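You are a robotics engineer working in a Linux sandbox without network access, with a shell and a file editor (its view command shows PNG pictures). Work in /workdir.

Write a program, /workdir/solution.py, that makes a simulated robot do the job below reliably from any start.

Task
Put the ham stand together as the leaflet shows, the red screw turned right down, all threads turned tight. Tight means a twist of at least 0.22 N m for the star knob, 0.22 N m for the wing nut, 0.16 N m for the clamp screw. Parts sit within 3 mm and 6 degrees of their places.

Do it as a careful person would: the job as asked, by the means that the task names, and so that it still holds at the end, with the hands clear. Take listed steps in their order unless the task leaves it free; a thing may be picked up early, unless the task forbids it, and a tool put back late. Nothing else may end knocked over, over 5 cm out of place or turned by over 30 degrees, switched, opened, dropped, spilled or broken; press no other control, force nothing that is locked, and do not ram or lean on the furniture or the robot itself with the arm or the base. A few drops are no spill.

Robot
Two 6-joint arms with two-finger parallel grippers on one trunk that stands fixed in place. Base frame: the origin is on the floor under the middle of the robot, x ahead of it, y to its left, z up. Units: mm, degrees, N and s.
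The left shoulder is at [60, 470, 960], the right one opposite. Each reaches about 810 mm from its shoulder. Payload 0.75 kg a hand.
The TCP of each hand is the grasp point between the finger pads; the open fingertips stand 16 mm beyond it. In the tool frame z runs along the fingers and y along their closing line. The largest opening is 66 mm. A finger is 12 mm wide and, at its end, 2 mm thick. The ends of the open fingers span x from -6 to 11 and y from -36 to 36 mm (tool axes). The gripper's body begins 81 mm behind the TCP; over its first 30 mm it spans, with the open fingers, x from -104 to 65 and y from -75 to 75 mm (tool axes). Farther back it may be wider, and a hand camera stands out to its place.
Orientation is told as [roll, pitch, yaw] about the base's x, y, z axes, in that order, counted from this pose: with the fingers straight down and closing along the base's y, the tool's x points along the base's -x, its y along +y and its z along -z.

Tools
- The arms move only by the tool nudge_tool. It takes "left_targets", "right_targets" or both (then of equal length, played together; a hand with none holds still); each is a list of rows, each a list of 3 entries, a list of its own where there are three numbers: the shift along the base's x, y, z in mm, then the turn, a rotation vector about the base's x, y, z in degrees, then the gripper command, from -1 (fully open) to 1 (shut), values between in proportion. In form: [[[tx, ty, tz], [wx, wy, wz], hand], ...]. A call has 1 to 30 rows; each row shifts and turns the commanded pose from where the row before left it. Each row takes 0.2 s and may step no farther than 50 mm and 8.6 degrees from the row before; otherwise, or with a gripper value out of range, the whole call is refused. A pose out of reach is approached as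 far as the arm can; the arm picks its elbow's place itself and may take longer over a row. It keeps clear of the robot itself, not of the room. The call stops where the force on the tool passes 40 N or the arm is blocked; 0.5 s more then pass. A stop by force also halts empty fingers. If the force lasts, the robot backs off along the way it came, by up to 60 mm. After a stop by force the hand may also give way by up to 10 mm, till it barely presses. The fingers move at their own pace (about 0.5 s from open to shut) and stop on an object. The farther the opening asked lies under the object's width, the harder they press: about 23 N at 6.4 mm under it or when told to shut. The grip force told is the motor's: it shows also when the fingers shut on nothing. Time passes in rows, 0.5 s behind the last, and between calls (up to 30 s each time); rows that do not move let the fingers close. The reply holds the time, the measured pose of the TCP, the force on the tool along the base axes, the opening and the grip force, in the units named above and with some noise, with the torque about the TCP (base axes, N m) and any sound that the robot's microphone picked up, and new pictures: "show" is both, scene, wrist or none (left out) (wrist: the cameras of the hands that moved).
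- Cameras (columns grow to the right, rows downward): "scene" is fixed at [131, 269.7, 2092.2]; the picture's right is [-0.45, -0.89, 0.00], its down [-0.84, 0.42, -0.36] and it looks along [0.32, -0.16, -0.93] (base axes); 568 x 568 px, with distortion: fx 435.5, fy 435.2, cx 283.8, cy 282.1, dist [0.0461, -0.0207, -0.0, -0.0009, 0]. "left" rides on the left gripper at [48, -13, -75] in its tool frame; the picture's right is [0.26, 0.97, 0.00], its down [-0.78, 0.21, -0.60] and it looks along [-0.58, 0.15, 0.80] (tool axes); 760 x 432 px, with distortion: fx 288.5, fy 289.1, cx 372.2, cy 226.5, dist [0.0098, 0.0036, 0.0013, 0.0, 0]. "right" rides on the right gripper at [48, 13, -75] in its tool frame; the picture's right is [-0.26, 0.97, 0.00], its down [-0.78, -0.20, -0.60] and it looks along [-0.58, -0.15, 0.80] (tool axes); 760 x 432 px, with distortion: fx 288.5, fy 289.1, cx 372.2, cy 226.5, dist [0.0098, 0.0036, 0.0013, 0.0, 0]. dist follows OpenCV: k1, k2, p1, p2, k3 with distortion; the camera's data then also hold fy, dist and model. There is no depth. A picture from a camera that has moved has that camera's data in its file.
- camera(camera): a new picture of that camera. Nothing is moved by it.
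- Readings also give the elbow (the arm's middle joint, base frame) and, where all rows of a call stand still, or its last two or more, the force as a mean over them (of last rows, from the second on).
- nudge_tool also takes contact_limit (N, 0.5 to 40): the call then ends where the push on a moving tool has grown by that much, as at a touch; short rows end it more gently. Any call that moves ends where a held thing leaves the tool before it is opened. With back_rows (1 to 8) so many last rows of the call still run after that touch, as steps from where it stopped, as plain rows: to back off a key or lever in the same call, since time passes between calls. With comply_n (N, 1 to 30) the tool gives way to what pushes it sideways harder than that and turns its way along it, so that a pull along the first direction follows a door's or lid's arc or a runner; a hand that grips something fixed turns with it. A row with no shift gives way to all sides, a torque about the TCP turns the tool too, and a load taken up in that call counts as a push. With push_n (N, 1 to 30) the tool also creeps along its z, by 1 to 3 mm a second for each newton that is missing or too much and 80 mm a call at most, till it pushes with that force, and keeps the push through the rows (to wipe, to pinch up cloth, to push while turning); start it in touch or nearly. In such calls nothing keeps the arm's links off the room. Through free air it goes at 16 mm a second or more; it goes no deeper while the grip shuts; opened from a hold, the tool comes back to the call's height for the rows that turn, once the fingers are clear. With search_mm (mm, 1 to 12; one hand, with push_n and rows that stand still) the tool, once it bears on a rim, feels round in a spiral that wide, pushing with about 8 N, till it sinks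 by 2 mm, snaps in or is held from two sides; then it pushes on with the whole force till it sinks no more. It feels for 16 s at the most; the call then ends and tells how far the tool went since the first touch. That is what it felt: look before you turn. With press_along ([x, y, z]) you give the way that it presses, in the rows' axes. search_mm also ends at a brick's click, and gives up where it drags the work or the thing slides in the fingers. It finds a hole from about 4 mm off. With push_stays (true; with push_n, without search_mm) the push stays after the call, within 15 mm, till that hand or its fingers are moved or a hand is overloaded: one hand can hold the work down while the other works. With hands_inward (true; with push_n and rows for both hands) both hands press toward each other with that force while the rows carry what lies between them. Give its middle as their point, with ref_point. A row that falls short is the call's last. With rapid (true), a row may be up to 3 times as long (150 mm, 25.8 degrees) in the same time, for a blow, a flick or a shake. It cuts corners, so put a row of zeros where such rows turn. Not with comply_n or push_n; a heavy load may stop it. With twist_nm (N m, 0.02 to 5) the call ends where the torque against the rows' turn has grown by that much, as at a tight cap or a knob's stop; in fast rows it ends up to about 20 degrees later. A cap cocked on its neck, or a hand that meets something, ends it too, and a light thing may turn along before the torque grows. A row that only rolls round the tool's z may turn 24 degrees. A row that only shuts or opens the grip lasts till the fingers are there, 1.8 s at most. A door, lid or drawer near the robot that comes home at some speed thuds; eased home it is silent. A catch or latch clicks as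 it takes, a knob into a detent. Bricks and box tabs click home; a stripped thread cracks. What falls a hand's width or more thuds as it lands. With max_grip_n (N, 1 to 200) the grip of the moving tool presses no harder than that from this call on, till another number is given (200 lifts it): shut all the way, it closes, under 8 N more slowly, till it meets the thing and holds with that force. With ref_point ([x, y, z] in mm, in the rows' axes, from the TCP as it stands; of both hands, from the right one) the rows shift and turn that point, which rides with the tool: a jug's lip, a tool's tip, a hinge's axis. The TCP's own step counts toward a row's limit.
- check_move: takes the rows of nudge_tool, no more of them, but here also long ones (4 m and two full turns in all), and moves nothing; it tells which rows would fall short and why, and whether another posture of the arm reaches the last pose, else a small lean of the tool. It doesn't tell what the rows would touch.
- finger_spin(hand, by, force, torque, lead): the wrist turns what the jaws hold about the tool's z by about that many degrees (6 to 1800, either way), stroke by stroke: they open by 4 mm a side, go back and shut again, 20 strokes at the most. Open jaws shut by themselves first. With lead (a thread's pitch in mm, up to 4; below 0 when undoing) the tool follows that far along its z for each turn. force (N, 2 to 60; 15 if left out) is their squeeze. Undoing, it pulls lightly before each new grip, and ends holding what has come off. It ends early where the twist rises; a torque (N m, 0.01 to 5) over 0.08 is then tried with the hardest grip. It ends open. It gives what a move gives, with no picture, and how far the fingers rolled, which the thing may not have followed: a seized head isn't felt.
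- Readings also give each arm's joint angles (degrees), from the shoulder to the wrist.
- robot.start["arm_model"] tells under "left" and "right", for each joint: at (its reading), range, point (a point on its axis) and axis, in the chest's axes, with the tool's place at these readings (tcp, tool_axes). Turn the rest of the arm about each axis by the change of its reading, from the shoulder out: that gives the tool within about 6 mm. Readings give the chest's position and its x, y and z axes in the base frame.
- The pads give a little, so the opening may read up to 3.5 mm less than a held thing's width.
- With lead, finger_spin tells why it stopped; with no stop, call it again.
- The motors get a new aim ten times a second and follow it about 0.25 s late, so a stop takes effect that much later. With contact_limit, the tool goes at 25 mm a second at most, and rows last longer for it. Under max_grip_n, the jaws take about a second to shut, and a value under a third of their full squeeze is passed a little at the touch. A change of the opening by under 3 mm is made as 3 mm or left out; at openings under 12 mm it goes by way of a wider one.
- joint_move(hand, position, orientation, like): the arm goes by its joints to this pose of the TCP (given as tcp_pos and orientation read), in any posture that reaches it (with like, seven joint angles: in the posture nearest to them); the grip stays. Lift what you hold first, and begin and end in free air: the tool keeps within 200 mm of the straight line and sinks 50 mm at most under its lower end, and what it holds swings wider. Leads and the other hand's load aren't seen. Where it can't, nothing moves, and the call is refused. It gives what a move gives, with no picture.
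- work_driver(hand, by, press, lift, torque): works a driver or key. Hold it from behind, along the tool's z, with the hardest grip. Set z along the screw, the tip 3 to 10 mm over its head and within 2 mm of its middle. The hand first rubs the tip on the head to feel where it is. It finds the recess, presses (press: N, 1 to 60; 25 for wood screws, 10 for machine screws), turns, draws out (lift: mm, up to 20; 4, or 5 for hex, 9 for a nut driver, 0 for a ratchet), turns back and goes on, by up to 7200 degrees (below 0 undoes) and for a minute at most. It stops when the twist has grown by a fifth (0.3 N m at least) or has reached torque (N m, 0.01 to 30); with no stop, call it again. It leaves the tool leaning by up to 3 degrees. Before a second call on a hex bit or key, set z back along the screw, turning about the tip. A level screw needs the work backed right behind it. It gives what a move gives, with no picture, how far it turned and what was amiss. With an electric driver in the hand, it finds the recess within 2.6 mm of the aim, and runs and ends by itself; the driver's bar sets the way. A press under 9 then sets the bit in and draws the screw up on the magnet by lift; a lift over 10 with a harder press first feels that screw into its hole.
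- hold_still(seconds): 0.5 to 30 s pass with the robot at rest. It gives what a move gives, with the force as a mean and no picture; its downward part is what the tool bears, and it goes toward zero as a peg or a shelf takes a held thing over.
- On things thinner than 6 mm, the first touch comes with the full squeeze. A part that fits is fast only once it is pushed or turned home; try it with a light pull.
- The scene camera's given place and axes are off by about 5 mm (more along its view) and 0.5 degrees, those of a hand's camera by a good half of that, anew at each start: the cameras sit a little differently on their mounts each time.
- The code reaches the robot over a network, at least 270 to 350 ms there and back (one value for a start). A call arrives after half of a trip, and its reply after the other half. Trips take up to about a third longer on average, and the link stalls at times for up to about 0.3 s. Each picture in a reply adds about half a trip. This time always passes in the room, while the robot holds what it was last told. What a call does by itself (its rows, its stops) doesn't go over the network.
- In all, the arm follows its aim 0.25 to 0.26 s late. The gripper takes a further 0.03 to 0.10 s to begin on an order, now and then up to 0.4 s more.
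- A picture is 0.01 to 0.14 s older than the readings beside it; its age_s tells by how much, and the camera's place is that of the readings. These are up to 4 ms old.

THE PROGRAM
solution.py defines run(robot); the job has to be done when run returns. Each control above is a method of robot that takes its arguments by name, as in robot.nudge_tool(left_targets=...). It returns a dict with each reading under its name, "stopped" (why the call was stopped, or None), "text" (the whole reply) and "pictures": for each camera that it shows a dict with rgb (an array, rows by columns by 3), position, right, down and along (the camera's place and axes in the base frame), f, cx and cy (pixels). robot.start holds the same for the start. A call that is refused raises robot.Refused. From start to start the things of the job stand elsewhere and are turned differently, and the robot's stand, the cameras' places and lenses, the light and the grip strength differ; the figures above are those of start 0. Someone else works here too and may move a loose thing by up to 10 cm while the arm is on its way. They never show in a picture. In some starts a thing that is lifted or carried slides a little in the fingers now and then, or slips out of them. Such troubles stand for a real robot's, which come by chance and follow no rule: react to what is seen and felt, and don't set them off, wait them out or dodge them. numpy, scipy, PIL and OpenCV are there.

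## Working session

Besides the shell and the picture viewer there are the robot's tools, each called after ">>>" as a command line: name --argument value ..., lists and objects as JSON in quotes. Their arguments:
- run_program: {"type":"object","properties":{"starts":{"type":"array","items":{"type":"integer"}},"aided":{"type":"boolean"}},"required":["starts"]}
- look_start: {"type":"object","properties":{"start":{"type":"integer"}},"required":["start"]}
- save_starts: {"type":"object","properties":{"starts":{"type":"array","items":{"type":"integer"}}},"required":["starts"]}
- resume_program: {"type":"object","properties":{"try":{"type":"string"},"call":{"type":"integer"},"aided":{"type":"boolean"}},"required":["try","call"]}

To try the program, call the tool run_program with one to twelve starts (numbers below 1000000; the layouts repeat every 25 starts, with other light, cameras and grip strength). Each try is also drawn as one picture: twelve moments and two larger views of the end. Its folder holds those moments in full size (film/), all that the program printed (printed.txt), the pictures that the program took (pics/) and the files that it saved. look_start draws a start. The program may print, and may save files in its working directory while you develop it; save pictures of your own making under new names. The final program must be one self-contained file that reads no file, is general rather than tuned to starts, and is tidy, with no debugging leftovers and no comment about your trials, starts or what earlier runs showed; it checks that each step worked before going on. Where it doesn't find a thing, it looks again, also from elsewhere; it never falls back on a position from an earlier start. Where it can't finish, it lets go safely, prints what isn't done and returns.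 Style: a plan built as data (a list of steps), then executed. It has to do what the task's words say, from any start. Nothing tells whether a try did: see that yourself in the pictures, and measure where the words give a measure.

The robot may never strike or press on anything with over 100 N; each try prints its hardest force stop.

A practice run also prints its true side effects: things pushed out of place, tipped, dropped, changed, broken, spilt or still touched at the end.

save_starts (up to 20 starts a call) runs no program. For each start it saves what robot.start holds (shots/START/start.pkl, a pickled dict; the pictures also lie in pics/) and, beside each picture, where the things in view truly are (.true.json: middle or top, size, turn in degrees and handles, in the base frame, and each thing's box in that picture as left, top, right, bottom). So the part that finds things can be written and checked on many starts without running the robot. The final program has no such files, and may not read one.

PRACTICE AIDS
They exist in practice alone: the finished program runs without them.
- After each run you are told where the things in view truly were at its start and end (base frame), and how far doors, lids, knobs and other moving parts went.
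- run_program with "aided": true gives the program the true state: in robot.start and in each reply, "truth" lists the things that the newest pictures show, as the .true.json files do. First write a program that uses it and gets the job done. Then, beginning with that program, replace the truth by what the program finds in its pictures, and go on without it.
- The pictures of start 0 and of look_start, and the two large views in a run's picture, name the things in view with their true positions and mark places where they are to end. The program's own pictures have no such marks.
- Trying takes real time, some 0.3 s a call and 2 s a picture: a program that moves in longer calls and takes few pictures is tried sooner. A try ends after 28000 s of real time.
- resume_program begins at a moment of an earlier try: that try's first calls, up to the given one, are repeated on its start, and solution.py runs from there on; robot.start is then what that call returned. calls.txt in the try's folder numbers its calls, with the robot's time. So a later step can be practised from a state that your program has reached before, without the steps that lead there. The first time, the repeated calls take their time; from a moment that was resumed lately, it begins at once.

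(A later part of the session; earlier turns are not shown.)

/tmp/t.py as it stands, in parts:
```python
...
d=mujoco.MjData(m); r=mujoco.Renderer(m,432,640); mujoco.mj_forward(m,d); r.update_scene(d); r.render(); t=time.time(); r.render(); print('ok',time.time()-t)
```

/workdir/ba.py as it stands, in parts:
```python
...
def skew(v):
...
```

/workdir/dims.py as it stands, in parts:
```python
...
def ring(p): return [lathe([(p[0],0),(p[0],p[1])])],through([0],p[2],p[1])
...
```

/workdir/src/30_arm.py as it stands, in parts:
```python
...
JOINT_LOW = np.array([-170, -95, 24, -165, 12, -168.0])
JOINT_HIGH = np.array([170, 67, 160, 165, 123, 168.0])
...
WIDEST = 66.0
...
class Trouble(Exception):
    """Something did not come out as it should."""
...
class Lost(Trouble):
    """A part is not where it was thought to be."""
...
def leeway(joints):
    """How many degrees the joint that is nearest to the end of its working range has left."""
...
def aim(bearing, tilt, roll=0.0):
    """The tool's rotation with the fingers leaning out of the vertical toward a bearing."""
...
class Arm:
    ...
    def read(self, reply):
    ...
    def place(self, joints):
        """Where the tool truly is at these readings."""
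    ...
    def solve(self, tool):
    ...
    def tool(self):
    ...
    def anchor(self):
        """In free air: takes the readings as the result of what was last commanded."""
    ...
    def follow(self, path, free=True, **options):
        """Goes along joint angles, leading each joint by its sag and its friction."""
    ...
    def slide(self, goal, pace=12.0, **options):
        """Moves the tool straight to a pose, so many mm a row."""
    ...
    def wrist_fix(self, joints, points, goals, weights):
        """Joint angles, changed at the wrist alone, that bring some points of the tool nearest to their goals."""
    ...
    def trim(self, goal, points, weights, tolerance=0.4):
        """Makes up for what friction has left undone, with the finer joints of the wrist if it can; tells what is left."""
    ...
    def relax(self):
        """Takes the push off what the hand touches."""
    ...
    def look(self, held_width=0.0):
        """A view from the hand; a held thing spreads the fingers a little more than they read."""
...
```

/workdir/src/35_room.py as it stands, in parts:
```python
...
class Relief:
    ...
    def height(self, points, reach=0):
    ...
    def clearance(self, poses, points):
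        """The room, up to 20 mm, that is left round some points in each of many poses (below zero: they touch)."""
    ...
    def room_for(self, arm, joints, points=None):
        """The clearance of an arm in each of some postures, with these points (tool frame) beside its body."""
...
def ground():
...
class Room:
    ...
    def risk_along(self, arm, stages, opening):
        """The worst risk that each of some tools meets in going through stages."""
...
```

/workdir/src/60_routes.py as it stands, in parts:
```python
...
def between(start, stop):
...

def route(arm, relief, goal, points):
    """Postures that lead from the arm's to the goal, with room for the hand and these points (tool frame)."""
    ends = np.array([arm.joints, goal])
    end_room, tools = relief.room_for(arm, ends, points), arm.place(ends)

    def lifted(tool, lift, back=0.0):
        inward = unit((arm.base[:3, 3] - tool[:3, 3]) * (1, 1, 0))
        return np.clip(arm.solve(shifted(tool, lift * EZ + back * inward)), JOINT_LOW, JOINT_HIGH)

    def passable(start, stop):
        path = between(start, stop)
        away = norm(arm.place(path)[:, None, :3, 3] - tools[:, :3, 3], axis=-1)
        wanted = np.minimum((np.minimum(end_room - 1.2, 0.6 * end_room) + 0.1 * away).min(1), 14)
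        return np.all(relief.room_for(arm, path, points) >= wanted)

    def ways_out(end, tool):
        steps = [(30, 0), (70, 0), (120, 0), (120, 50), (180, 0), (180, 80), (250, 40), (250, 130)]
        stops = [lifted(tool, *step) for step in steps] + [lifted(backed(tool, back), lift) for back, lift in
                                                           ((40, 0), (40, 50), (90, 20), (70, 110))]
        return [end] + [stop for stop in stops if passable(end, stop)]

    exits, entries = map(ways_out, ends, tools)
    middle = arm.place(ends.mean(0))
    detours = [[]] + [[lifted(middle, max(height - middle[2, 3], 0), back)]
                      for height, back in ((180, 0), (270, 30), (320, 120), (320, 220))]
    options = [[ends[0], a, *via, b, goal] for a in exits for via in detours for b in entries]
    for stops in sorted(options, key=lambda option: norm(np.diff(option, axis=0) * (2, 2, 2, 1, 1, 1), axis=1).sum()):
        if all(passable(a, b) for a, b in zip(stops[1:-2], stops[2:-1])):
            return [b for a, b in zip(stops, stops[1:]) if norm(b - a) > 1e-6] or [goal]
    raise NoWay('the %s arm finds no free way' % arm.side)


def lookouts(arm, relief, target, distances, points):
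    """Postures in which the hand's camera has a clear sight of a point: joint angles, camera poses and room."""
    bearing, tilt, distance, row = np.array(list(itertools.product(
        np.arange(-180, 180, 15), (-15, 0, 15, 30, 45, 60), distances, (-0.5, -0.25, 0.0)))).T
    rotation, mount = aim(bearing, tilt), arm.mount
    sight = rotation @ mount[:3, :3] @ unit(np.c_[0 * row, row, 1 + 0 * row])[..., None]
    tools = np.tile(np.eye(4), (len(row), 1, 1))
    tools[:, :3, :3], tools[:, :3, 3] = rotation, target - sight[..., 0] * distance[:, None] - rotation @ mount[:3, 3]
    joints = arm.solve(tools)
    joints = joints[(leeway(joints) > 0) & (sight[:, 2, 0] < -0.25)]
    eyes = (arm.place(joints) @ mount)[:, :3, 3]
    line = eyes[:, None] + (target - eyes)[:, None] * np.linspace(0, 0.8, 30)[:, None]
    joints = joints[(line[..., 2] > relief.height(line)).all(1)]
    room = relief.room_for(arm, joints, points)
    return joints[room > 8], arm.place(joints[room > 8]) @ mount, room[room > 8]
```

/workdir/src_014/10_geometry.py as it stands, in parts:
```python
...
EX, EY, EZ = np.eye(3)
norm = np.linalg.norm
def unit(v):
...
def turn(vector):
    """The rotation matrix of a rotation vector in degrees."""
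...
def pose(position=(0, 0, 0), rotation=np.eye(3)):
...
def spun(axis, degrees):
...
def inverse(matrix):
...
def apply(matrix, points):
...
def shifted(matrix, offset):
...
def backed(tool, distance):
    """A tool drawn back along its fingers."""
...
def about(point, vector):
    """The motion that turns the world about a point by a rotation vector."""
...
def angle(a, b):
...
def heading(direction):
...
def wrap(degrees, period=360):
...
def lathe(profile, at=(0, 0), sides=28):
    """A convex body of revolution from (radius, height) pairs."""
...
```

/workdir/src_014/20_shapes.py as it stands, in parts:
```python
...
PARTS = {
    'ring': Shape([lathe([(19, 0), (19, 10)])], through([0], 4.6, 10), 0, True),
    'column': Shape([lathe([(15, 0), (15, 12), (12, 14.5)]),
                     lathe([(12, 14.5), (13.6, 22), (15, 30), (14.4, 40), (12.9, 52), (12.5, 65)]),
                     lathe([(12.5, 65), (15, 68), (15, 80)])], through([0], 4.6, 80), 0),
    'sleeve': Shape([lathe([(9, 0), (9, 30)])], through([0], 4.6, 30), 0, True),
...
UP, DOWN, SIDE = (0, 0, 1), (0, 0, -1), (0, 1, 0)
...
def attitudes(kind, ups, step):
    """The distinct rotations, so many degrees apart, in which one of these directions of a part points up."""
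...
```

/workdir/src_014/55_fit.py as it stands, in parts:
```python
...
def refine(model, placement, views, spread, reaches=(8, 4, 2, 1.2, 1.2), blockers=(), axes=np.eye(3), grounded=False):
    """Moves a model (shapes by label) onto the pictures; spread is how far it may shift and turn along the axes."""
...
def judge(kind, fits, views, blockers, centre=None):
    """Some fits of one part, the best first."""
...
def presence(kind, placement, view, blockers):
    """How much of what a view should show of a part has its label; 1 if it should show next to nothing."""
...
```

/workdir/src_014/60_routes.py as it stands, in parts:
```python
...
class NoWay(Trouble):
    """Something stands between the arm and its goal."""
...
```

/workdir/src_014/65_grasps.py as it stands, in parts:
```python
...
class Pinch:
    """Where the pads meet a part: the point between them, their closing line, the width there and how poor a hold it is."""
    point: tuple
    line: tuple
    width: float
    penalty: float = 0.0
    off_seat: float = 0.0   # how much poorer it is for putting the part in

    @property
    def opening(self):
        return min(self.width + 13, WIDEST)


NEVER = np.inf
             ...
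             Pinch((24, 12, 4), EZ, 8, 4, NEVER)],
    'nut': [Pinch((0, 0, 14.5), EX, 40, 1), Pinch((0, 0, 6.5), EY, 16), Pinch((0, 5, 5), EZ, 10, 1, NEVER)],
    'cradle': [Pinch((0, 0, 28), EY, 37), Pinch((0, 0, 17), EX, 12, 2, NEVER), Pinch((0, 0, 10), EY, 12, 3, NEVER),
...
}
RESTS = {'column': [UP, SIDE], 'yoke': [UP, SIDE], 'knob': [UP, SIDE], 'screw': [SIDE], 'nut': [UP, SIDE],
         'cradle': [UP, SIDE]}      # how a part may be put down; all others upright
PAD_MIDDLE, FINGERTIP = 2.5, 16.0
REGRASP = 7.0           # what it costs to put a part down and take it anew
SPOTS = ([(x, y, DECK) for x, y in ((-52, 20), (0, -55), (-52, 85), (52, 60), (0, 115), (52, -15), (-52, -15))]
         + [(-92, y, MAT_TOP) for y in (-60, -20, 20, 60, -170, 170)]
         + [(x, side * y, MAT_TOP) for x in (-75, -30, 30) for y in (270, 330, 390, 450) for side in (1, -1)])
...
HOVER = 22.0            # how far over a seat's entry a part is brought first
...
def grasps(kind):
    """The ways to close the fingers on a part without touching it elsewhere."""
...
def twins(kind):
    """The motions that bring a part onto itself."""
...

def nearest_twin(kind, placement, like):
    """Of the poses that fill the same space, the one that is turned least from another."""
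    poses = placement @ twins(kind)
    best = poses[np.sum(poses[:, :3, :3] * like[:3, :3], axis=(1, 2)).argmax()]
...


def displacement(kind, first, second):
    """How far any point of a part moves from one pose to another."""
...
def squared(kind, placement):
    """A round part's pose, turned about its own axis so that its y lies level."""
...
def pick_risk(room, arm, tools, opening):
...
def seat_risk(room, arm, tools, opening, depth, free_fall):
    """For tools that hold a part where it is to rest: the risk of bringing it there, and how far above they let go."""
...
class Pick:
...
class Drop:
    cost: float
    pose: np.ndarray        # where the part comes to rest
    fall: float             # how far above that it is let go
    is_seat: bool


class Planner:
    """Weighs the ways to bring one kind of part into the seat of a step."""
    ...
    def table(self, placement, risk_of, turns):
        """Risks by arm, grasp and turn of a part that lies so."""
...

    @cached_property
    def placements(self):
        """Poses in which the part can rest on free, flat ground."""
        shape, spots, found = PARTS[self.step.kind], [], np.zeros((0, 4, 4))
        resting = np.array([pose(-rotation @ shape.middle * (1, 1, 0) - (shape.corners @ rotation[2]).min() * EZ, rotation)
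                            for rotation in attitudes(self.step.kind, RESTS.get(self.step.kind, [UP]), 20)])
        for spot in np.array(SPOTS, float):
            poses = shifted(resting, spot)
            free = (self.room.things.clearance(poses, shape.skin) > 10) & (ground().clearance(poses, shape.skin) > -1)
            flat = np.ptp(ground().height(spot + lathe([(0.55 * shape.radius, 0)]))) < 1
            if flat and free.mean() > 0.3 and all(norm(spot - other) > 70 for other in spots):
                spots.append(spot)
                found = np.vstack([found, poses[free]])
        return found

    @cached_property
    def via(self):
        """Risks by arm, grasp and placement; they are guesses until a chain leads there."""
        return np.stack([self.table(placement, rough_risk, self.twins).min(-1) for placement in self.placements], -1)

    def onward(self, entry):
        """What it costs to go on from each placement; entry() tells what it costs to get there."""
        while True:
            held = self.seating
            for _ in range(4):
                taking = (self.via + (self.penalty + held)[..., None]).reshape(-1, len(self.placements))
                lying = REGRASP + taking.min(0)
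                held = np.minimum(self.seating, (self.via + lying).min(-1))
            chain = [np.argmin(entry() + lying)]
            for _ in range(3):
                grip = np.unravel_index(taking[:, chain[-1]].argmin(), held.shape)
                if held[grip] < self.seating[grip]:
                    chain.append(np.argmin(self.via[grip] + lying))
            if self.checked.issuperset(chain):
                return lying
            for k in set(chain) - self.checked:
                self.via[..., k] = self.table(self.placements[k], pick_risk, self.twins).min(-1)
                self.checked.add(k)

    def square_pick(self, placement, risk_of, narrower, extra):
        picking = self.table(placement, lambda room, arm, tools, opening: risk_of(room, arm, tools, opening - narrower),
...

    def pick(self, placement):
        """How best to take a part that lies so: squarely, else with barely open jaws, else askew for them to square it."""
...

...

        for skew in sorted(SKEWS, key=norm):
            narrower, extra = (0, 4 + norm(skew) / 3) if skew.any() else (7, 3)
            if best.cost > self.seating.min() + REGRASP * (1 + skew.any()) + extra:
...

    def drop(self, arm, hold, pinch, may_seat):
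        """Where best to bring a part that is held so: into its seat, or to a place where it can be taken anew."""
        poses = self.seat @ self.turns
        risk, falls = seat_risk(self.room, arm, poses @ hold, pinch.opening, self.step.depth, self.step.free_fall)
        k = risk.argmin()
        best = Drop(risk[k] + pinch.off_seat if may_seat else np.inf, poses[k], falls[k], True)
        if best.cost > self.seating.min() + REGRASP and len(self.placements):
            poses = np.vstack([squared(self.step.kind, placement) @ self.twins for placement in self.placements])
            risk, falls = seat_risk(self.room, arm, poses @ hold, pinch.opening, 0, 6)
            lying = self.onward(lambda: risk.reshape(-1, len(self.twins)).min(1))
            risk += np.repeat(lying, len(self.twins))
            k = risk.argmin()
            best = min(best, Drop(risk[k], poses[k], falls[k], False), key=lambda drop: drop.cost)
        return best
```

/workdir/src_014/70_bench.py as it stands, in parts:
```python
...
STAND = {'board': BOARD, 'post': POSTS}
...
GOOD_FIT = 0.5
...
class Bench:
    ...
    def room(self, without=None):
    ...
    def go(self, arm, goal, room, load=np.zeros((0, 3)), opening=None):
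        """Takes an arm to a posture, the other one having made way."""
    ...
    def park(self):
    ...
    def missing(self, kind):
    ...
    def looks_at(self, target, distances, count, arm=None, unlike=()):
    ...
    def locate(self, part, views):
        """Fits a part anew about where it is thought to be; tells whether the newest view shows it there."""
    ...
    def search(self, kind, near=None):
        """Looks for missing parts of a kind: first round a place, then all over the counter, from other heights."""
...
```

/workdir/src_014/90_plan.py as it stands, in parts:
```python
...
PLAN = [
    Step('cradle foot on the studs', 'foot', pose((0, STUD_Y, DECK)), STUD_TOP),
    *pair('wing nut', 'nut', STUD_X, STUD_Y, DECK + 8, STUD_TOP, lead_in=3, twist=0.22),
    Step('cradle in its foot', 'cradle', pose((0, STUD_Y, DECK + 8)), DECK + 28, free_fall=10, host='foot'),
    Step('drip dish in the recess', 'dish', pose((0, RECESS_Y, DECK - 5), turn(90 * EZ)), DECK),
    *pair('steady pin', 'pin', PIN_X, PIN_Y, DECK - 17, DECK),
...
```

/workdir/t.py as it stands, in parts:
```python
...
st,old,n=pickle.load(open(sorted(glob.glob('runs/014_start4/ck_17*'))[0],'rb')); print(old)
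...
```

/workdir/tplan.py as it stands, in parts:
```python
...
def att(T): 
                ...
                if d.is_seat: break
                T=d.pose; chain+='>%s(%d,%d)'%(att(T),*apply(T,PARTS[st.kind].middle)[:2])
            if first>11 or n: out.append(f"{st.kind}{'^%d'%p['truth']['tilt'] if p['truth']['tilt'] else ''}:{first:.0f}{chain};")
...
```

```bash
cd /workdir && python - <<'E'
s=open('src/60_routes.py').read()
a=s.index('def route('); b=s.index('def lookouts(')
s=s[:a]+'''def route(arm, relief, goal, points):
    """Postures that lead from the arm's to the goal, with room for the hand and these points (tool frame)."""
    ends = np.array([arm.joints, goal])
    end_room, tools = relief.room_for(arm, ends, points), arm.place(ends)

    def lifted(tool, lift, back=0.0):
        inward = unit((arm.base[:3, 3] - tool[:3, 3]) * (1, 1, 0))
        return np.clip(arm.solve(shifted(tool, lift * EZ + back * inward)), JOINT_LOW, JOINT_HIGH)

    def ways_out(tool):
        upward = [(30, 0), (70, 0), (120, 0), (120, 50), (180, 0), (180, 80), (250, 40), (250, 130)]
        rearward = [(40, 0), (40, 50), (90, 20), (70, 110)]
        return [lifted(tool, *step) for step in upward] + [lifted(backed(tool, back), lift) for back, lift in rearward]

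    @cache
    def passable(start, stop, care):
        path = between(stops[start], stops[stop])
        away = norm(arm.place(path)[:, None, :3, 3] - tools[:, :3, 3], axis=-1)
        wanted = np.minimum((np.minimum(end_room - 1.2, 0.6 * care * end_room) + 0.1 * care * away).min(1), 14 * care)
        return start == stop or np.all(relief.room_for(arm, path, points) >= wanted)

    middle = arm.place(ends.mean(0))
    detours = [lifted(middle, max(height - middle[2, 3], 0), back) for height, back in ((180, 0), (270, 30), (320, 120), (320, 220))]
    exits, entries = ([end, *ways_out(tool)] for end, tool in zip(ends, tools))
    stops, count = np.array(exits + entries + detours), len(exits)
    options = [[0, a, *via, b, count] for a in range(count) for b in range(count, 2 * count)
               for via in [[]] + [[k] for k in range(2 * count, len(stops))]]
    options.sort(key=lambda option: norm(np.diff(stops[option], axis=0) * (2, 2, 2, 1, 1, 1), axis=1).sum())
    for care, option in itertools.product((1.0, 0.6, 0.3), options):
        legs = [(a, b) for a, b in zip(option, option[1:]) if a != b]
        if all(passable(*leg, care) for leg in [legs[0], legs[-1], *legs[1:-1]]):
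            return [stops[stop] for _, stop in legs]
    raise NoWay(f'the {arm.side} arm finds no free way')


'''+s[b:]
s=s.replace("joints = joints[(leeway(joints) > 0) & (sight[:, 2, 0] < -0.25)]","joints = joints[(leeway(joints) > 2) & (sight[:, 2, 0] < -0.25)]")
s=s.replace("return joints[room > 8], arm.place(joints[room > 8]) @ mount, room[room > 8]","return joints[room > 11], arm.place(joints[room > 11]) @ mount, room[room > 11]")
open('src/60_routes.py','w').write(s)

s=open('src/65_grasps.py').read()
def sub(a,b):
    global s
    assert a in s,a; s=s.replace(a,b,1)
sub('''for putting the part in

    @property
    def opening(self):
        return min(self.width + 13, WIDEST)''','''for putting the part in
    gap: float = 13.0       # how much wider than the part the jaws are opened

    @property
    def opening(self):
        return min(self.width + self.gap, WIDEST)''')
sub("'nut': [Pinch((0, 0, 14.5), EX, 40, 1), Pinch((0, 0, 6.5), EY, 16), Pinch((0, 5, 5), EZ, 10, 1, NEVER)],",
    "'nut': [Pinch((0, 0, 14.5), EX, 40, 9), Pinch((0, 0, 6.5), EY, 16), Pinch((0, 5, 5), EZ, 10, 1, NEVER, gap=9)],")
sub('''RESTS = {'column': [UP, SIDE], 'yoke': [UP, SIDE], 'knob': [UP, SIDE], 'screw': [SIDE], 'nut': [UP, SIDE],
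         'cradle': [UP, SIDE]}      # how a part may be put down; all others upright
''','''# How a part may be put down; all others upright.
RESTS = {'column': [UP, SIDE], 'yoke': [UP, SIDE], 'knob': [UP, SIDE], 'screw': [SIDE], 'cradle': [UP, SIDE]}
# Parts that fall upright when they are let go tipped on an edge: the ways in which that edge may lie, and how far out.
TIPPING = {'nut': ((-30, 0, 30), 8), 'yoke': ((0,), 13), 'bar': ((0,), 13), 'foot': ((0,), 22)}
''')
sub('''REGRASP = 7.0           # what it costs to put a part down and take it anew
''','''REGRASP = 7.0           # what it costs to put a part down and take it anew
HAPHAZARD = 60.0        # the same if it is not known how it will come to lie
''')
sub('''def nearest_twin(''','''@cache
def releases(kind, upright):
    """The poses in which a part can be let go, from the one in which it is to rest, and their penalties."""
    sides, edge = TIPPING[kind] if upright and kind in TIPPING else ((), 0)
    tips = [(np.eye(4), 0)] + [(pose(EZ) @ spun(EZ, side + half) @ about(-edge * EY, tilt * EX) @ spun(EZ, -side - half), penalty)
                               for side in sides for half in (0, 180) for tilt, penalty in ((26, 1), (32, 1.5), (38, 3.5))]
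    return np.vstack([tip @ twins(kind) for tip, _ in tips]), np.repeat([penalty for _, penalty in tips], len(twins(kind)))


def resting(kind, rotation):
    """A part's pose when it is turned so and touches the ground with its middle over the origin."""
    shape = PARTS[kind]
    return pose(-rotation @ shape.middle * (1, 1, 0) - (shape.corners @ rotation[2]).min() * EZ, rotation)


def nearest_twin(''')
sub('''    pose: np.ndarray        # where the part comes to rest
    fall: float             # how far above that it is let go
    is_seat: bool
''','''    pose: np.ndarray        # where the part touches down
    fall: float             # how far above that it is let go
    rest: np.ndarray        # where it comes to rest
    is_seat: bool = False
''')
a=s.index('    @cached_property\n    def placements'); b=s.index('    def pick(self')
s=s[:a]+'''    @cached_property
    def spots(self):
        """Free places on flat ground, well apart."""
        radius, found = PARTS[self.step.kind].radius, []
        for spot in np.array(SPOTS, float):
            flat = np.ptp(ground().height(spot + lathe([(0.55 * radius, 0)]))) < 1
            if flat and self.are_free(shifted(self.rests, spot)).mean() > 0.3 and all(norm(spot - other) > 70 for other in found):
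                found.append(spot)
        return found

    @cached_property
    def rests(self):
        kind = self.step.kind
        return np.array([resting(kind, rotation) for rotation in attitudes(kind, RESTS.get(kind, [UP]), 20)])

    def are_free(self, poses):
        points = PARTS[self.step.kind].skin
        return (self.room.things.clearance(poses, points) > 10) & (ground().clearance(poses, points) > -1)

    @cached_property
    def placements(self):
        """Poses in which the part can rest on free, flat ground."""
        return [placement for spot in self.spots for placement in shifted(self.rests, spot)[self.are_free(shifted(self.rests, spot))]]

    def ways_via(self, placement, risk_of):
        """The risks, by arm and grasp, of putting the part down so and of taking it from there."""
        turns, penalties = releases(self.step.kind, placement[2, 2] > 0.99)
        risks = self.table(placement, risk_of, turns) + penalties
        return risks.min(-1), risks[..., penalties == 0].min(-1)

    @cached_property
    def via(self):
        """The ways by all placements; they are guesses until a chain leads there."""
        return np.stack([self.ways_via(placement, rough_risk) for placement in self.placements], -1)

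    def onward(self, entry):
        """What it costs to go on from each placement; entry() tells what it costs to get there."""
        while True:
            (putting, taking), held = self.via, self.seating
            for _ in range(4):
                going = (taking + (self.penalty + held)[..., None]).reshape(-1, len(self.placements))
                lying = REGRASP + going.min(0)
                held = np.minimum(self.seating, (putting + lying).min(-1))
            chain = [np.argmin(entry() + lying)]
            for _ in range(3):
                grip = np.unravel_index(going[:, chain[-1]].argmin(), held.shape)
                if held[grip] < self.seating[grip]:
                    chain.append(np.argmin(putting[grip] + lying))
            if self.checked.issuperset(chain):
                return lying
            for k in set(chain) - self.checked:
                self.via[..., k] = self.ways_via(self.placements[k], pick_risk)
                self.checked.add(k)

    def square_pick(self, placement, risk_of, narrower, extra):
        def narrowed(room, arm, tools, opening):
            return risk_of(room, arm, tools, opening - narrower)

        picking = self.table(placement, narrowed, self.twins) + self.penalty[:, None] + extra
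        costs = picking + np.minimum(self.seating[..., None], HAPHAZARD)
        if costs.min() > picking.min() + self.seating.min() + REGRASP and self.placements:
            lying = self.onward(lambda: (picking.min(-1)[..., None] + self.via[0]).min((0, 1)))
            costs = np.minimum(costs, picking + (self.via[0] + lying).min(-1)[..., None])
        arm, k, twin = np.unravel_index(costs.argmin(), costs.shape)
        grasp, taken = self.grasps[k], squared(self.step.kind, placement) @ self.twins[twin]
        return Pick(costs.min(), self.arms[arm], grasp, taken @ grasp.hold, grasp.pinch.opening - narrower, taken)

'''+s[b:]
sub("narrower, extra = (0, 4 + norm(skew) / 3) if skew.any() else (7, 3)","narrower, extra = (0, 4 + norm(skew) / 3) if skew.any() else (6, 3)")
a=s.index('    def drop(self')
s=s[:a]+'''    def drop(self, arm, hold, pinch, may_seat):
        """Where best to bring a part that is held so: into its seat, or to a place where it can be taken anew."""
        kind, poses = self.step.kind, self.seat @ self.turns
        risk, falls = seat_risk(self.room, arm, poses @ hold, pinch.opening, self.step.depth, self.step.free_fall)
        k = risk.argmin()
        best = Drop(risk[k] + pinch.off_seat if may_seat else np.inf, poses[k], falls[k], poses[k], True)
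        if best.cost > self.seating.min() + REGRASP and self.placements:
            ways = [releases(kind, placement[2, 2] > 0.99) for placement in self.placements]
            poses = np.vstack([squared(kind, placement) @ turns for placement, (turns, _) in zip(self.placements, ways)])
            places = np.repeat(np.arange(len(ways)), [len(turns) for turns, _ in ways])
            risk, falls = seat_risk(self.room, arm, poses @ hold, pinch.opening, 0, 6)
            risk += np.concatenate([penalties for _, penalties in ways])
            risk += self.onward(lambda: np.array([risk[places == k].min() for k in range(len(ways))]))[places]
            k = risk.argmin()
            best = min(best, Drop(risk[k], poses[k], falls[k], self.placements[places[k]]), key=lambda drop: drop.cost)
        return best if best.cost < HAPHAZARD else min(best, self.dump(arm, hold, pinch), key=lambda drop: drop.cost)

    def dump(self, arm, hold, pinch):
        """A way to put the part down as it comes, as near to its seat and as little tipped as may be."""
        kind = self.step.kind
        rotations = [aim(*how) @ hold[:3, :3].T for how in itertools.product(range(0, 360, 30), range(-60, 61, 15), (0, 45, 90, -45))]
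        poses = np.array([shifted(resting(kind, rotation), spot) for spot in self.spots or SPOTS for rotation in rotations])
        risk, falls = seat_risk(self.room, arm, poses @ hold, pinch.opening, 0, 16)
        tipped = np.min([angle(poses[:, 2, :3], (twin @ np.r_[up, 0])[:3]) for up in RESTS.get(kind, [UP]) for twin in self.twins], axis=0)
        risk += HAPHAZARD + tipped / 8 + norm((poses - self.seat)[:, :3, 3], axis=1) / 60 + 30 * ~self.are_free(poses)
        k = risk.argmin()
        return Drop(risk[k], poses[k], falls[k], poses[k])
'''
open('src/65_grasps.py','w').write(s)
s=open('tplan.py').read()
sub("T=d.pose; chain+='>%s(%d,%d)'%(att(T),*apply(T,PARTS[st.kind].middle)[:2])","T=d.rest; chain+='>%s%s(%d,%d)'%(att(T),'t%.0f'%angle(d.pose[2,:3],T[2,:3])*(angle(d.pose[2,:3],T[2,:3])>5 and st.kind in TIPPING)+'!'*int(d.cost>HAPHAZARD),*apply(T,PARTS[st.kind].middle)[:2])")
open('tplan.py','w').write(s)
E
export OPENBLAS_NUM_THREADS=1; sed -i '$d' t.py; sed -i '$d' t.py; echo "print(route(a,W,g,pts))" >> t.py; python t.py; timeout 500 python tplan.py all nut 2>&1 | tail -30
```

```text
[5, 6]
66.0 25.0
[array([ 29.62,  20.98,  60.58, -22.45,  99.82,   5.14]), array([  33.22,    3.46,  103.23,  -29.14,   56.8 , -113.17])]
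26 [473   0] nut^90:19 r2>Ut26(-75,-270) r1; 7s
38 [523 -50] nut^80:33 r2~20>Ut26(-75,-270) r1; 4s
25 [523   0] nut^89:20 r2>Ut26(-75,-270) r1; nut^90:18 r2>Ut26(-75,-270) r1; 6s
27 [423 100] nut^121:19 r2>Ut26(-75,-390) r1; nut^90:19 r2>Ut26(-75,-270) r1; 7s
28 [473  50] nut^89:19 r2>Ut26(-75,-270) r1; 6s
29 [423 -50] nut^121:17 r2>Ut26(-75,-270) r1; nut^90:18 r2>Ut26(-52,20) r1; 6s
30 [423 100] nut^90:19 r2>Ut26(-75,-270) r1; nut^90:11 r0; 7s
31 [423 100] nut^90:15 r0; nut^90:19 r2>Ut26(-75,-390) r1; 7s
32 [573  50] nut^90:14 r0; nut^90:40 r0~14>Ut32(-75,-270) r1; 5s
33 [473   0] nut^89:20 r2>Ut26(-75,-270) r1; nut^90:17 r2>Ut26(-75,-270) r1; 7s
34 [423   0] nut^90:17 r2>Ut26(-75,-270) r1; nut^84:17 r2>Ut26(-75,-270) r1; 7s
35 [473 100] nut^90:23 r2>Ut26(-75,-390) r1; 7s
36 [373 100] nut^90:13 l0; 4s
37 [473   0] nut^90:19 r2>Ut26(-75,-330) r1; nut^90:11 r0; 6s
39 [423 100] nut^81:19 r2>Ut26(-75,-270) r1; 7s
40 [423 100]  4s
41 [523 -50] nut^90:12 r0; 5s
42 [423  50] nut^90:13 r0; nut^90:16 r0; 6s
43 [473   0] nut^128:31 r2~20>Ut32(-75,-390) r1; 7s
44 [373 200] nut^90:11 l0; 8s
45 [423  50] nut^90:19 r2>Ut26(-75,-270) r1; nut^90:12 r0; 4s
46 [523   0] nut^90:16 r0; 6s
47 [523  50] nut^90:20 r2>Ut26(-75,-270) r1; nut^90:18 r2>Ut26(-75,-390) r1; 6s
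48 [473   0] nut^90:13 r0; nut^90:17 r2>Ut26(-75,-270) r1; 7s
49 [423 100] nut^90:19 r2>Ut26(-75,-270) r1; nut^90:18 r2>Ut26(-75,-270) r1; 8s
```

```bash
cd /workdir && cat > src/80_job.py <<'E'


# ---------------------------------------------------------------------------------------------
# A part in the hand.
# ---------------------------------------------------------------------------------------------
PADS = np.array([(PAD_MIDDLE, side * 12, FINGERTIP - 7) for side in (-1, 1)])
LEVEL = np.diag([1, 1, 0.12])       # weights under which the height hardly counts
SPIRAL = np.array([0.17 * a * np.array([np.cos(a), np.sin(a), 0]) for a in 3.3 * np.sqrt(np.arange(1, 49))])
CIRCLE = np.array([3 * np.array([np.cos(a), np.sin(a), 0]) for a in np.radians(range(0, 721, 60))])


@dataclass
class Held:
    part: Part
    arm: Arm
    pinch: Pinch
    hold: np.ndarray        # the tool in the part's frame
    misses: int = 0         # how often it has failed to go into its seat

    @property
    def pose(self):
        return self.arm.tool @ inverse(self.hold)

    @property
    def load(self):
        return apply(inverse(self.hold), self.part.shape.skin)

    @property
    def has_width(self):
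        """Whether the fingers stand as far apart as the pinch should leave them."""
        return max(self.pinch.width - 6.5, 0.7) < self.arm.opening < self.pinch.width + 5.5

    @property
    def can_be_seated(self):
        lines = twins(self.part.kind)[:, :3, :3] @ unit(np.array(self.pinch.line, float))
        square = abs(lines @ self.hold[:3, 1]).max() > np.cos(np.radians(20 if self.part.shape.symmetry == 6 else 10))
        return square and self.has_width and self.misses < 3

    def check(self, others=()):
        """Fits the part between the fingers, where it may have slid; returns the view."""
        arm, part = self.arm, self.part
        view, tool, part.pose = arm.look(self.pinch.width), arm.tool, self.pose

        def fitted(holds, spread, reaches):
            fits = [refine({part.kind: part.shape}, tool @ inverse(hold), [view], spread, reaches, axes=tool[:3, :3]) for hold in holds]
            judge(part.kind, fits, [view], (), part.centre)
            return max(fits, key=lambda fit: fit.score + 0.02 * (fit is fits[0]))

        fit = fitted((self.hold, *others), (0.7, 0.3, 0.7, 0.7, 1.5, 0.7), (2, 1.2, 0.8))
        if fit.score < 0.8 or displacement(part.kind, fit.pose, part.pose) > 1.5:
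            pivots = [about(self.pinch.point, degrees * self.hold[:3, 1]) @ self.hold for degrees in (0, -12, 12, -30, 30, -55, 55)]
            slid = fitted(pivots, (5, 0.6, 5, 2, 15, 2), (8, 5, 3, 2, 1.2, 0.8))
            fit = slid if slid.score > max(fit.score + 0.04, GOOD_FIT) else fit
        if arm.opening < 0.7 and (self.pinch.width > 4 or fit.score < GOOD_FIT):
            raise Lost('the part has slipped out of the fingers')
        if fit.score > GOOD_FIT:
            part.pose, self.hold = fit.pose, inverse(fit.pose) @ tool
        return view

    def enter(self, step, seat):
        """Feels the part onto its post or into its hole; tells whether it went in."""
        arm, shape, entry = self.arm, self.part.shape, shifted(seat, step.depth * EZ)
        underside = shape.high[2] * (seat[2, 2] < 0)
        noses = apply(inverse(self.hold), [(x, 0, underside) for x in {-step.spread, step.spread}])
        over, goals = shifted(entry, 3.5 * EZ) @ self.hold, apply(entry @ self.hold, noses)
        needed = min(3.5, 0.6 * (step.lead_in or step.depth))

        def sunk():
            return np.min(goals[:, 2] - apply(arm.tool, noses)[:, 2])

        def rub(offsets):
            arm.follow([pressed + arm.wrist_fix(touch, noses, goals + offset, LEVEL) - touch for offset in offsets], free=False)

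        arm.slide(over, 6)
        arm.trim(over, noses, LEVEL, 0.3)
        pressed = arm.solve(shifted(arm.tool, -(7 - sunk()) * EZ))
        arm.follow(np.linspace(arm.joints, pressed, 7)[1:], free=False)
        touch = arm.joints
        for offsets in np.split(np.vstack([np.zeros((4, 3)), SPIRAL]), 13):
            if sunk() < needed:
                rub(offsets)
        if step.shallow:
            pressed = arm.solve(shifted(arm.place(pressed), -3 * EZ))
            rub([*CIRCLE, np.zeros(3)])
        return sunk() >= needed

    def lower(self, drop):
        """Takes the part that has just gone in down to where it is let go; tells whether it got there."""
        goal = drop.pose[2, 3] + drop.fall
        self.arm.slide(shifted(self.arm.tool, (goal - 3 * (drop.fall == 0) - self.pose[2, 3]) * EZ), 7, free=False)
        self.check()
        return self.pose[2, 3] < goal + 5

    def start_thread(self, room):
        """Gives a threaded part its first turn, in the hold that it came in."""
        arm, opening = self.arm, self.pinch.opening
        tools = np.array([about(self.pose[:3, 3], -degrees * EZ) @ arm.tool for degrees in range(0, 121, 6)])
        free = np.cumprod(room.risk(arm, tools, opening) + room.risk(arm, backed(tools, 35), opening) < 16)
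        if free.sum() > 1:
            arm.follow(arm.solve(shifted(tools[free > 0], -2.5 * EZ)), free=False)

    def touch_down(self, drop):
        tool = shifted(drop.pose, drop.fall * EZ) @ self.hold
        self.arm.slide(shifted(tool, 5 * EZ), 8)
        self.arm.slide(shifted(tool, -2 * EZ * (drop.fall == 0)), 3, free=False)


# ---------------------------------------------------------------------------------------------
# Turning a threaded part tight.
# ---------------------------------------------------------------------------------------------
PITCH = 1.25
TURNING = {'nut': (13.5, 46), 'knob': (21.5, 45), 'screw': (38, 41)}    # the height of the grip and the jaws' opening
TWIST_MARGIN = 0.1


def longest_run(free):
    """The last index and the length of the longest stretch of true values in a ring."""
    best, length = (0, 0), 0
    for k, value in enumerate(np.tile(free, 2)):
        length = min(length + 1, len(free)) if value else 0
        best = max(best, (length, -k))
    return -best[1], best[0]


class Thread:
    """A leaning hand swings round the thread's axis, between two bearings: clockwise shut, and back open."""

    def __init__(self, bench, part, step, seat):
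        self.bench, self.part, self.step, self.seat = bench, part, step, seat
        self.grip_height, self.opening = TURNING[part.kind]
        self.height, self.yaw = part.pose[2, 3] - seat[2, 3], heading(part.pose[:3, 0])
        _, self.arm, self.hold, self.first, self.span = max(self.options(), key=lambda option: option[0])
        if self.span < 30:
            raise Trouble('there is no room to turn it')

    def options(self):
        """Ways to turn it: their worth, the arm, the hold, the first bearing and the length of a stroke."""
        room, bearings = self.bench.room(self.part), np.arange(0, 360, 5)
        for arm, tilt in itertools.product(self.bench.arms, range(-60, 61, 6)):
            hold = pose(self.grip_height * EZ, aim(0, tilt)) @ pose((-PAD_MIDDLE, 0, 8.5 - FINGERTIP))
            low, high = (np.array([self.placed(up, bearing) @ hold for bearing in bearings]) for up in (0, self.height))
            risk, wrist = room.risk_along(arm, [low, high, backed(high, 25)], self.opening), arm.solve(low)[:, 3:]
            risk[abs(wrist - np.roll(wrist, 1, 0)).max(1) > 15] = np.inf
            for limit in (3, 5, 8):
                last, length = longest_run(risk < limit)
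                span, spare = 5 * min(length - 1, 36), 5 * max(length - 37, 0) / 2
                yield min(span, 100 + span / 5) - 5 * limit - abs(tilt) / 6, arm, hold, 5 * last - spare, span

    def placed(self, height, bearing):
        return pose(self.seat[:3, 3] + height * EZ, turn(bearing * EZ))

    def tool(self, bearing, sink=0.0):
        return self.placed(self.height - sink, bearing) @ self.hold

    def swing(self, start, stop, sink=0.0, **options):
        count = int(abs(stop - start) / 7.5) + 2
        tools = [self.tool(*how) for how in np.linspace((start, 0), (stop, sink), count)[1:]]
        self.arm.follow(self.arm.solve(np.array(tools)), wait=True, **options)

    def best_start(self):
        """The earliest bearing at which the jaws get a square hold."""
        starts = self.first - np.arange(0, self.span - 20)
        across = abs(wrap(starts - self.yaw, 180))
        fitting = starts[(across < 25) | (across > 78)] if self.part.kind == 'nut' else starts
        return fitting[0] if len(fitting) else self.first

    def watch(self):
        """Fits how far the part has turned and sunk."""
        part, view = self.part, self.arm.look()
        part.pose, blockers = self.placed(self.height, self.yaw), self.bench.blockers(part.centre, part)
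        fits = [refine({part.kind: part.shape}, part.pose @ spun(EZ, yaw), [view], (0.4, 0.4, 2, 0.3, 0.3, 15), (4, 2, 1.2, 0.8), blockers)
                for yaw in np.arange(0, 360 / part.shape.symmetry, 30)]
        judge(part.kind, fits, [view], blockers)
        fit = max(fits, key=lambda fit: fit.score + 0.02 * (fit is fits[0]))
        if presence(part.kind, fit.pose, view, blockers) < 0.25:
            raise Lost('it has come off its thread')
        if fit.score > GOOD_FIT:
            self.height, self.yaw = max(fit.pose[2, 3] - self.seat[2, 3], 0), heading(fit.pose[:3, 0])

    def stroke(self, start):
        """Grips and turns; tells the bearing that it ends at, and whether the twist stopped it."""
        arm, end, stopped = self.arm, self.first - self.span, False
        arm.trim(self.tool(start), PADS, LEVEL, 1.0)
        arm.width = 0
        try:
            self.swing(start, end, min(self.height, PITCH * (start - end) / 360), free=False, twist_nm=self.step.twist + TWIST_MARGIN)
        except Stopped as stop:
            stopped = 'left the tool' not in str(stop)
        end = start + wrap(heading((arm.tool @ inverse(self.hold))[:3, 0]) - start + 90) - 90
        self.yaw, self.height = self.yaw + end - start, max(self.height - PITCH * (start - end) / 360, 0)
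        self.part.pose, arm.width = self.placed(self.height, self.yaw), self.opening
        return end, stopped

    def tighten(self):
        """Strokes until the part is down and its twist has stopped the hand twice running."""
        arm, bearing, stops, turned, top = self.arm, self.best_start(), 0, 0, self.height
        self.bench.go(arm, arm.solve(backed(self.tool(bearing), 25)), self.bench.room(), opening=self.opening)
        try:
            arm.slide(self.tool(bearing), 8)
            for count in itertools.count():
                if self.part.kind == 'nut' or count % 5 == 0 or stops:
                    self.watch()
                if stops >= 2 and self.height < 2.5:
                    return
                if stops >= 6 or count > 150:
                    raise Trouble('it does not turn down')
                if top - self.height < PITCH * turned / 360 / 2 - 2.5:
                    raise Lost('its thread does not take')
                start = self.best_start()
                if abs(start - bearing) > 4:
                    self.swing(bearing, start)
                end, stopped = self.stroke(start)
                stops, turned, bearing = (stops + 1) * stopped, turned + start - end, self.best_start()
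                self.swing(end, bearing)
        finally:
            arm.slide(backed(arm.tool, 25), 8)


# ---------------------------------------------------------------------------------------------
# Carrying out a step.
# ---------------------------------------------------------------------------------------------
class Job(Bench):
    held = None

    def do(self, step):
        """Works until the step is seen to be done, going on from whatever state a mishap leaves."""
        self.shunned, views = [], []
        for _ in range(16):
            try:
                views = views or self.study_seat(step)
                if step.part not in self.parts:
                    step.part = self.next_part(step)
                if not step.part.seated:
                    self.catch_up(step.part)
                    planner = Planner(self.arms, self.room(step.part), step, self.seat(step))
                    self.held = self.held or self.take(step.part, planner)
                    self.deliver(planner, views)
                if step.part.seated and self.confirm(step):
                    if step.twist:
                        Thread(self, step.part, step, self.seat(step)).tighten()
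                    return
            except Trouble as trouble:
                print(f'{step.name}: {trouble}')
                if isinstance(trouble, Lost):
                    self.give_up_on(step)
        raise Trouble('too many tries')

    def give_up_on(self, step):
        """Deals with a part that has gone astray: it may have dropped into its seat, or lie anywhere near."""
        part, dropped, self.held = step.part, self.held, None
        if dropped and norm((part.centre - apply(self.seat(step), part.shape.middle))[:2]) < 12:
            part.seated, part.pose = True, shifted(self.seat(step), (step.depth - step.lead_in) * bool(step.twist) * EZ)
        else:
            self.parts.remove(part)
            self.last_seen[part.kind] = part.centre

    def host(self, step):
        return next((other for other in PLAN if other.kind == step.host), None)

    def seat(self, step):
        host = self.host(step)
        return nearest_twin(host.kind, host.part.pose, host.seat) @ inverse(host.seat) @ step.seat if host else self.board @ step.seat

    def study_seat(self, step):
        """Two close views of the post or hole that a part goes to."""
        views = self.looks_at(apply(self.seat(step), step.depth * EZ), (110, 140, 180), 2)
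        self.fit_seat(step, views)
        return views

    def fit_seat(self, step, views):
        def refitted(model, placement, spread, blockers):
            fit = refine(model, placement, views, spread, (3, 2, 1.2, 1.2), blockers)
            return fit.pose if fit.share > 0.4 and norm(apply(fit.pose @ inverse(placement), place) - place) < 3.5 else placement

        place, host = step.seat[:3, 3], self.host(step)
        self.board = refitted(STAND, np.eye(4), (1.5, 1.5, 0.3, 0.05, 0.05, 0.4), self.blockers(place))
        if host:
            host.part.pose = refitted({host.kind: host.part.shape}, self.board @ host.seat, (1, 1, 0.3, 0.2, 0.2, 1),
                                      self.blockers(place, host.part))

    def next_part(self, step):
        """The loose part of the step's kind that is easiest to build in."""
        if self.missing(step.kind):
            self.search(step.kind)
        loose = [part for part in self.parts if part.kind == step.kind and not part.seated]
        if len(loose) > 1:
            loose.sort(key=lambda part: Planner(self.arms, self.room(part), step, self.seat(step)).pick(part.pose).cost)
        if not loose:
            raise GiveUp('the part is nowhere to be seen')
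        return loose[0]

    def approach(self, part, planner):
        """Brings an open hand before a part and looks until the pick is sure."""
        views = []
        for _ in range(6):
            pick, planned = planner.pick(part.pose), part.pose
            if pick.cost == np.inf:
                self.locate(part, self.looks_at(part.centre, (120, 160, 210), 3))
                raise Trouble('there is no way to take hold of the part')
            arm, before = pick.arm, backed(pick.tool, 40)
            views = [view for view in views if view.arm is arm]
            if not views:
                views = self.looks_at(part.centre, (120, 160, 210), 1, arm, [(before @ arm.mount)[:3, 3]])
                self.locate(part, views)
            if displacement(part.kind, planned, part.pose) < 7:
                with self.shunning(pick.tool):
                    self.go(arm, arm.solve(before), self.room(), opening=pick.opening)
                views.append(arm.look())
                self.locate(part, views)
                motion = part.pose @ inverse(planned)
                pick.tool, pick.pose = motion @ pick.tool, motion @ pick.pose
                if displacement(part.kind, planned, part.pose) < 7 and pick_risk(planner.room, arm, pick.tool[None], pick.opening) < np.inf:
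                    return pick
                self.shunned.append(pick.tool)
        raise Trouble('the views of the part do not agree')

    @contextmanager
    def shunning(self, tool):
        """Keeps later plans away from a tool pose if there is trouble with it now."""
        try:
            yield
        except Trouble:
            self.shunned.append(tool)
            raise

    def take(self, part, planner):
        pick = self.approach(part, planner)
        arm, pinch = pick.arm, pick.grasp.pinch
        with self.shunning(pick.tool):
            try:
                for tool, pace in ((backed(pick.tool, 16), 12), (pick.tool, 6)):
                    arm.slide(tool, pace)
                    if arm.trim(tool, PADS, tool[:3, :3] * (1, 1, 0.35), 0.5) > 3:
                        raise Trouble('the hand is held up')
                arm.grip(0)
                as_it_lay, line = inverse(pick.pose) @ arm.tool, unit(np.array(pinch.line, float))
                squared_up = about(pinch.point, swing(as_it_lay[:3, 1], line * np.sign(line @ as_it_lay[:3, 1]))) @ as_it_lay
                holds = [shifted(hold, hold[:3, 1] * (hold[:3, 1] @ (pinch.point - hold[:3, 3]))) for hold in (squared_up, as_it_lay)]
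                held = Held(part, arm, pinch, holds[0])
                if not held.has_width:
                    raise Trouble('the fingers have missed their hold')
            except Trouble:
                self.withdraw(arm, pick.opening)
                raise
        self.held = held
        arm.slide(shifted(arm.tool, 30 * EZ), 8)
        held.check(holds[1:])
        return held

    def withdraw(self, arm, opening):
        arm.relax()
        arm.grip(opening)
        arm.anchor()
        arm.slide(backed(arm.tool, 35), 8)

    def let_go(self, placement, seated=False):
        held, self.held = self.held, None
        held.part.pose, held.part.seated = placement, seated
        self.withdraw(held.arm, held.pinch.opening)

    def deliver(self, planner, views):
        """Takes the held part to its seat, or to a place for a new hold."""
        held, step, arm = self.held, planner.step, self.held.arm
        if not held.has_width:
            held.check()
        for _ in range(8):
            drop, planned = planner.drop(arm, held.hold, held.pinch, held.can_be_seated), held.hold
            if drop.cost == np.inf:
                raise GiveUp('there is no place to bring the part to')
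            hover = shifted(drop.pose, (step.depth * drop.is_seat + HOVER) * EZ) @ held.hold
            with self.shunning(hover):
                self.go(arm, arm.solve(hover), planner.room, held.load)
            view = held.check()
            if displacement(step.kind, inverse(planned), inverse(held.hold)) > 4:
                continue
            if not drop.is_seat:
                held.touch_down(drop)
                self.shunned.append(arm.tool)
                return self.let_go(drop.rest)
            self.fit_seat(step, views + [view])
            drop.pose = self.seat(step) @ inverse(planner.seat) @ drop.pose
            if self.insert(step, drop, planner.room):
                return self.let_go(held.pose if step.twist else self.seat(step), seated=True)
            held.misses += 1
            arm.slide(hover, 8)
            held.check()
        raise Trouble('the part keeps shifting in the fingers')

    def insert(self, step, drop, room):
        """Puts the held part onto its post or into its hole; tells whether it may be let go."""
        held = self.held
        try:
            if not held.enter(step, drop.pose):
                return False
            if not step.twist:
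                return held.lower(drop)
            held.check()
            if held.pose[2, 3] > drop.pose[2, 3] + step.depth - 0.4 * step.lead_in:
                return False
            held.start_thread(room)
            return True
        except Stopped:
            held.check()
            return False

    def confirm(self, step):
        """Tells whether the step's part is seen in its seat, or on its thread; if not, it counts as loose again."""
        part, seat = step.part, self.seat(step)
        views, blockers = [], self.blockers(part.centre, part)
        for count in (2, 2):
            views += self.looks_at(part.centre, (120, 150, 190), count, unlike=[view.pose[:3, 3] for view in views])
            spread, yaws = ((1, 1, 3, 2, 2, 20), range(0, 360 // part.shape.symmetry, 30)) if step.twist else ((1.5, 1.5, 2, 3, 3, 2), [0])
            fits = [refine({part.kind: part.shape}, part.pose @ spun(EZ, yaw), views, spread, (5, 3, 2, 1.2, 1.2), blockers) for yaw in yaws]
            fit = judge(part.kind, fits, views, blockers)[0]
            if fit.score > GOOD_FIT and step.accepts(inverse(seat) @ fit.pose):
                part.pose = pose(seat[:3, 3] * (1, 1, 0) + fit.pose[2, 3] * EZ, turn(heading(fit.pose[:3, 0]) * EZ)) if step.twist else seat
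                return True
        part.seated = False
        self.locate(part, views)
        return False

    def stand_down(self):
        """Puts down what is still held and takes the hands away."""
        with suppress(Trouble):
            if self.held:
                held, room = self.held, self.room(self.held.part)
                step = next(step for step in PLAN if step.part is held.part)
                drop = Planner(self.arms, room, step, self.seat(step)).drop(held.arm, held.hold, held.pinch, False)
                self.go(held.arm, held.arm.solve(shifted(drop.pose, HOVER * EZ) @ held.hold), room, held.load)
                held.touch_down(drop)
                self.let_go(drop.rest)
        if self.held:
            self.let_go(self.held.pose)
        self.park()
E
cat src/90_plan.py | head -5 >/dev/null
```

```text
(no output)
```

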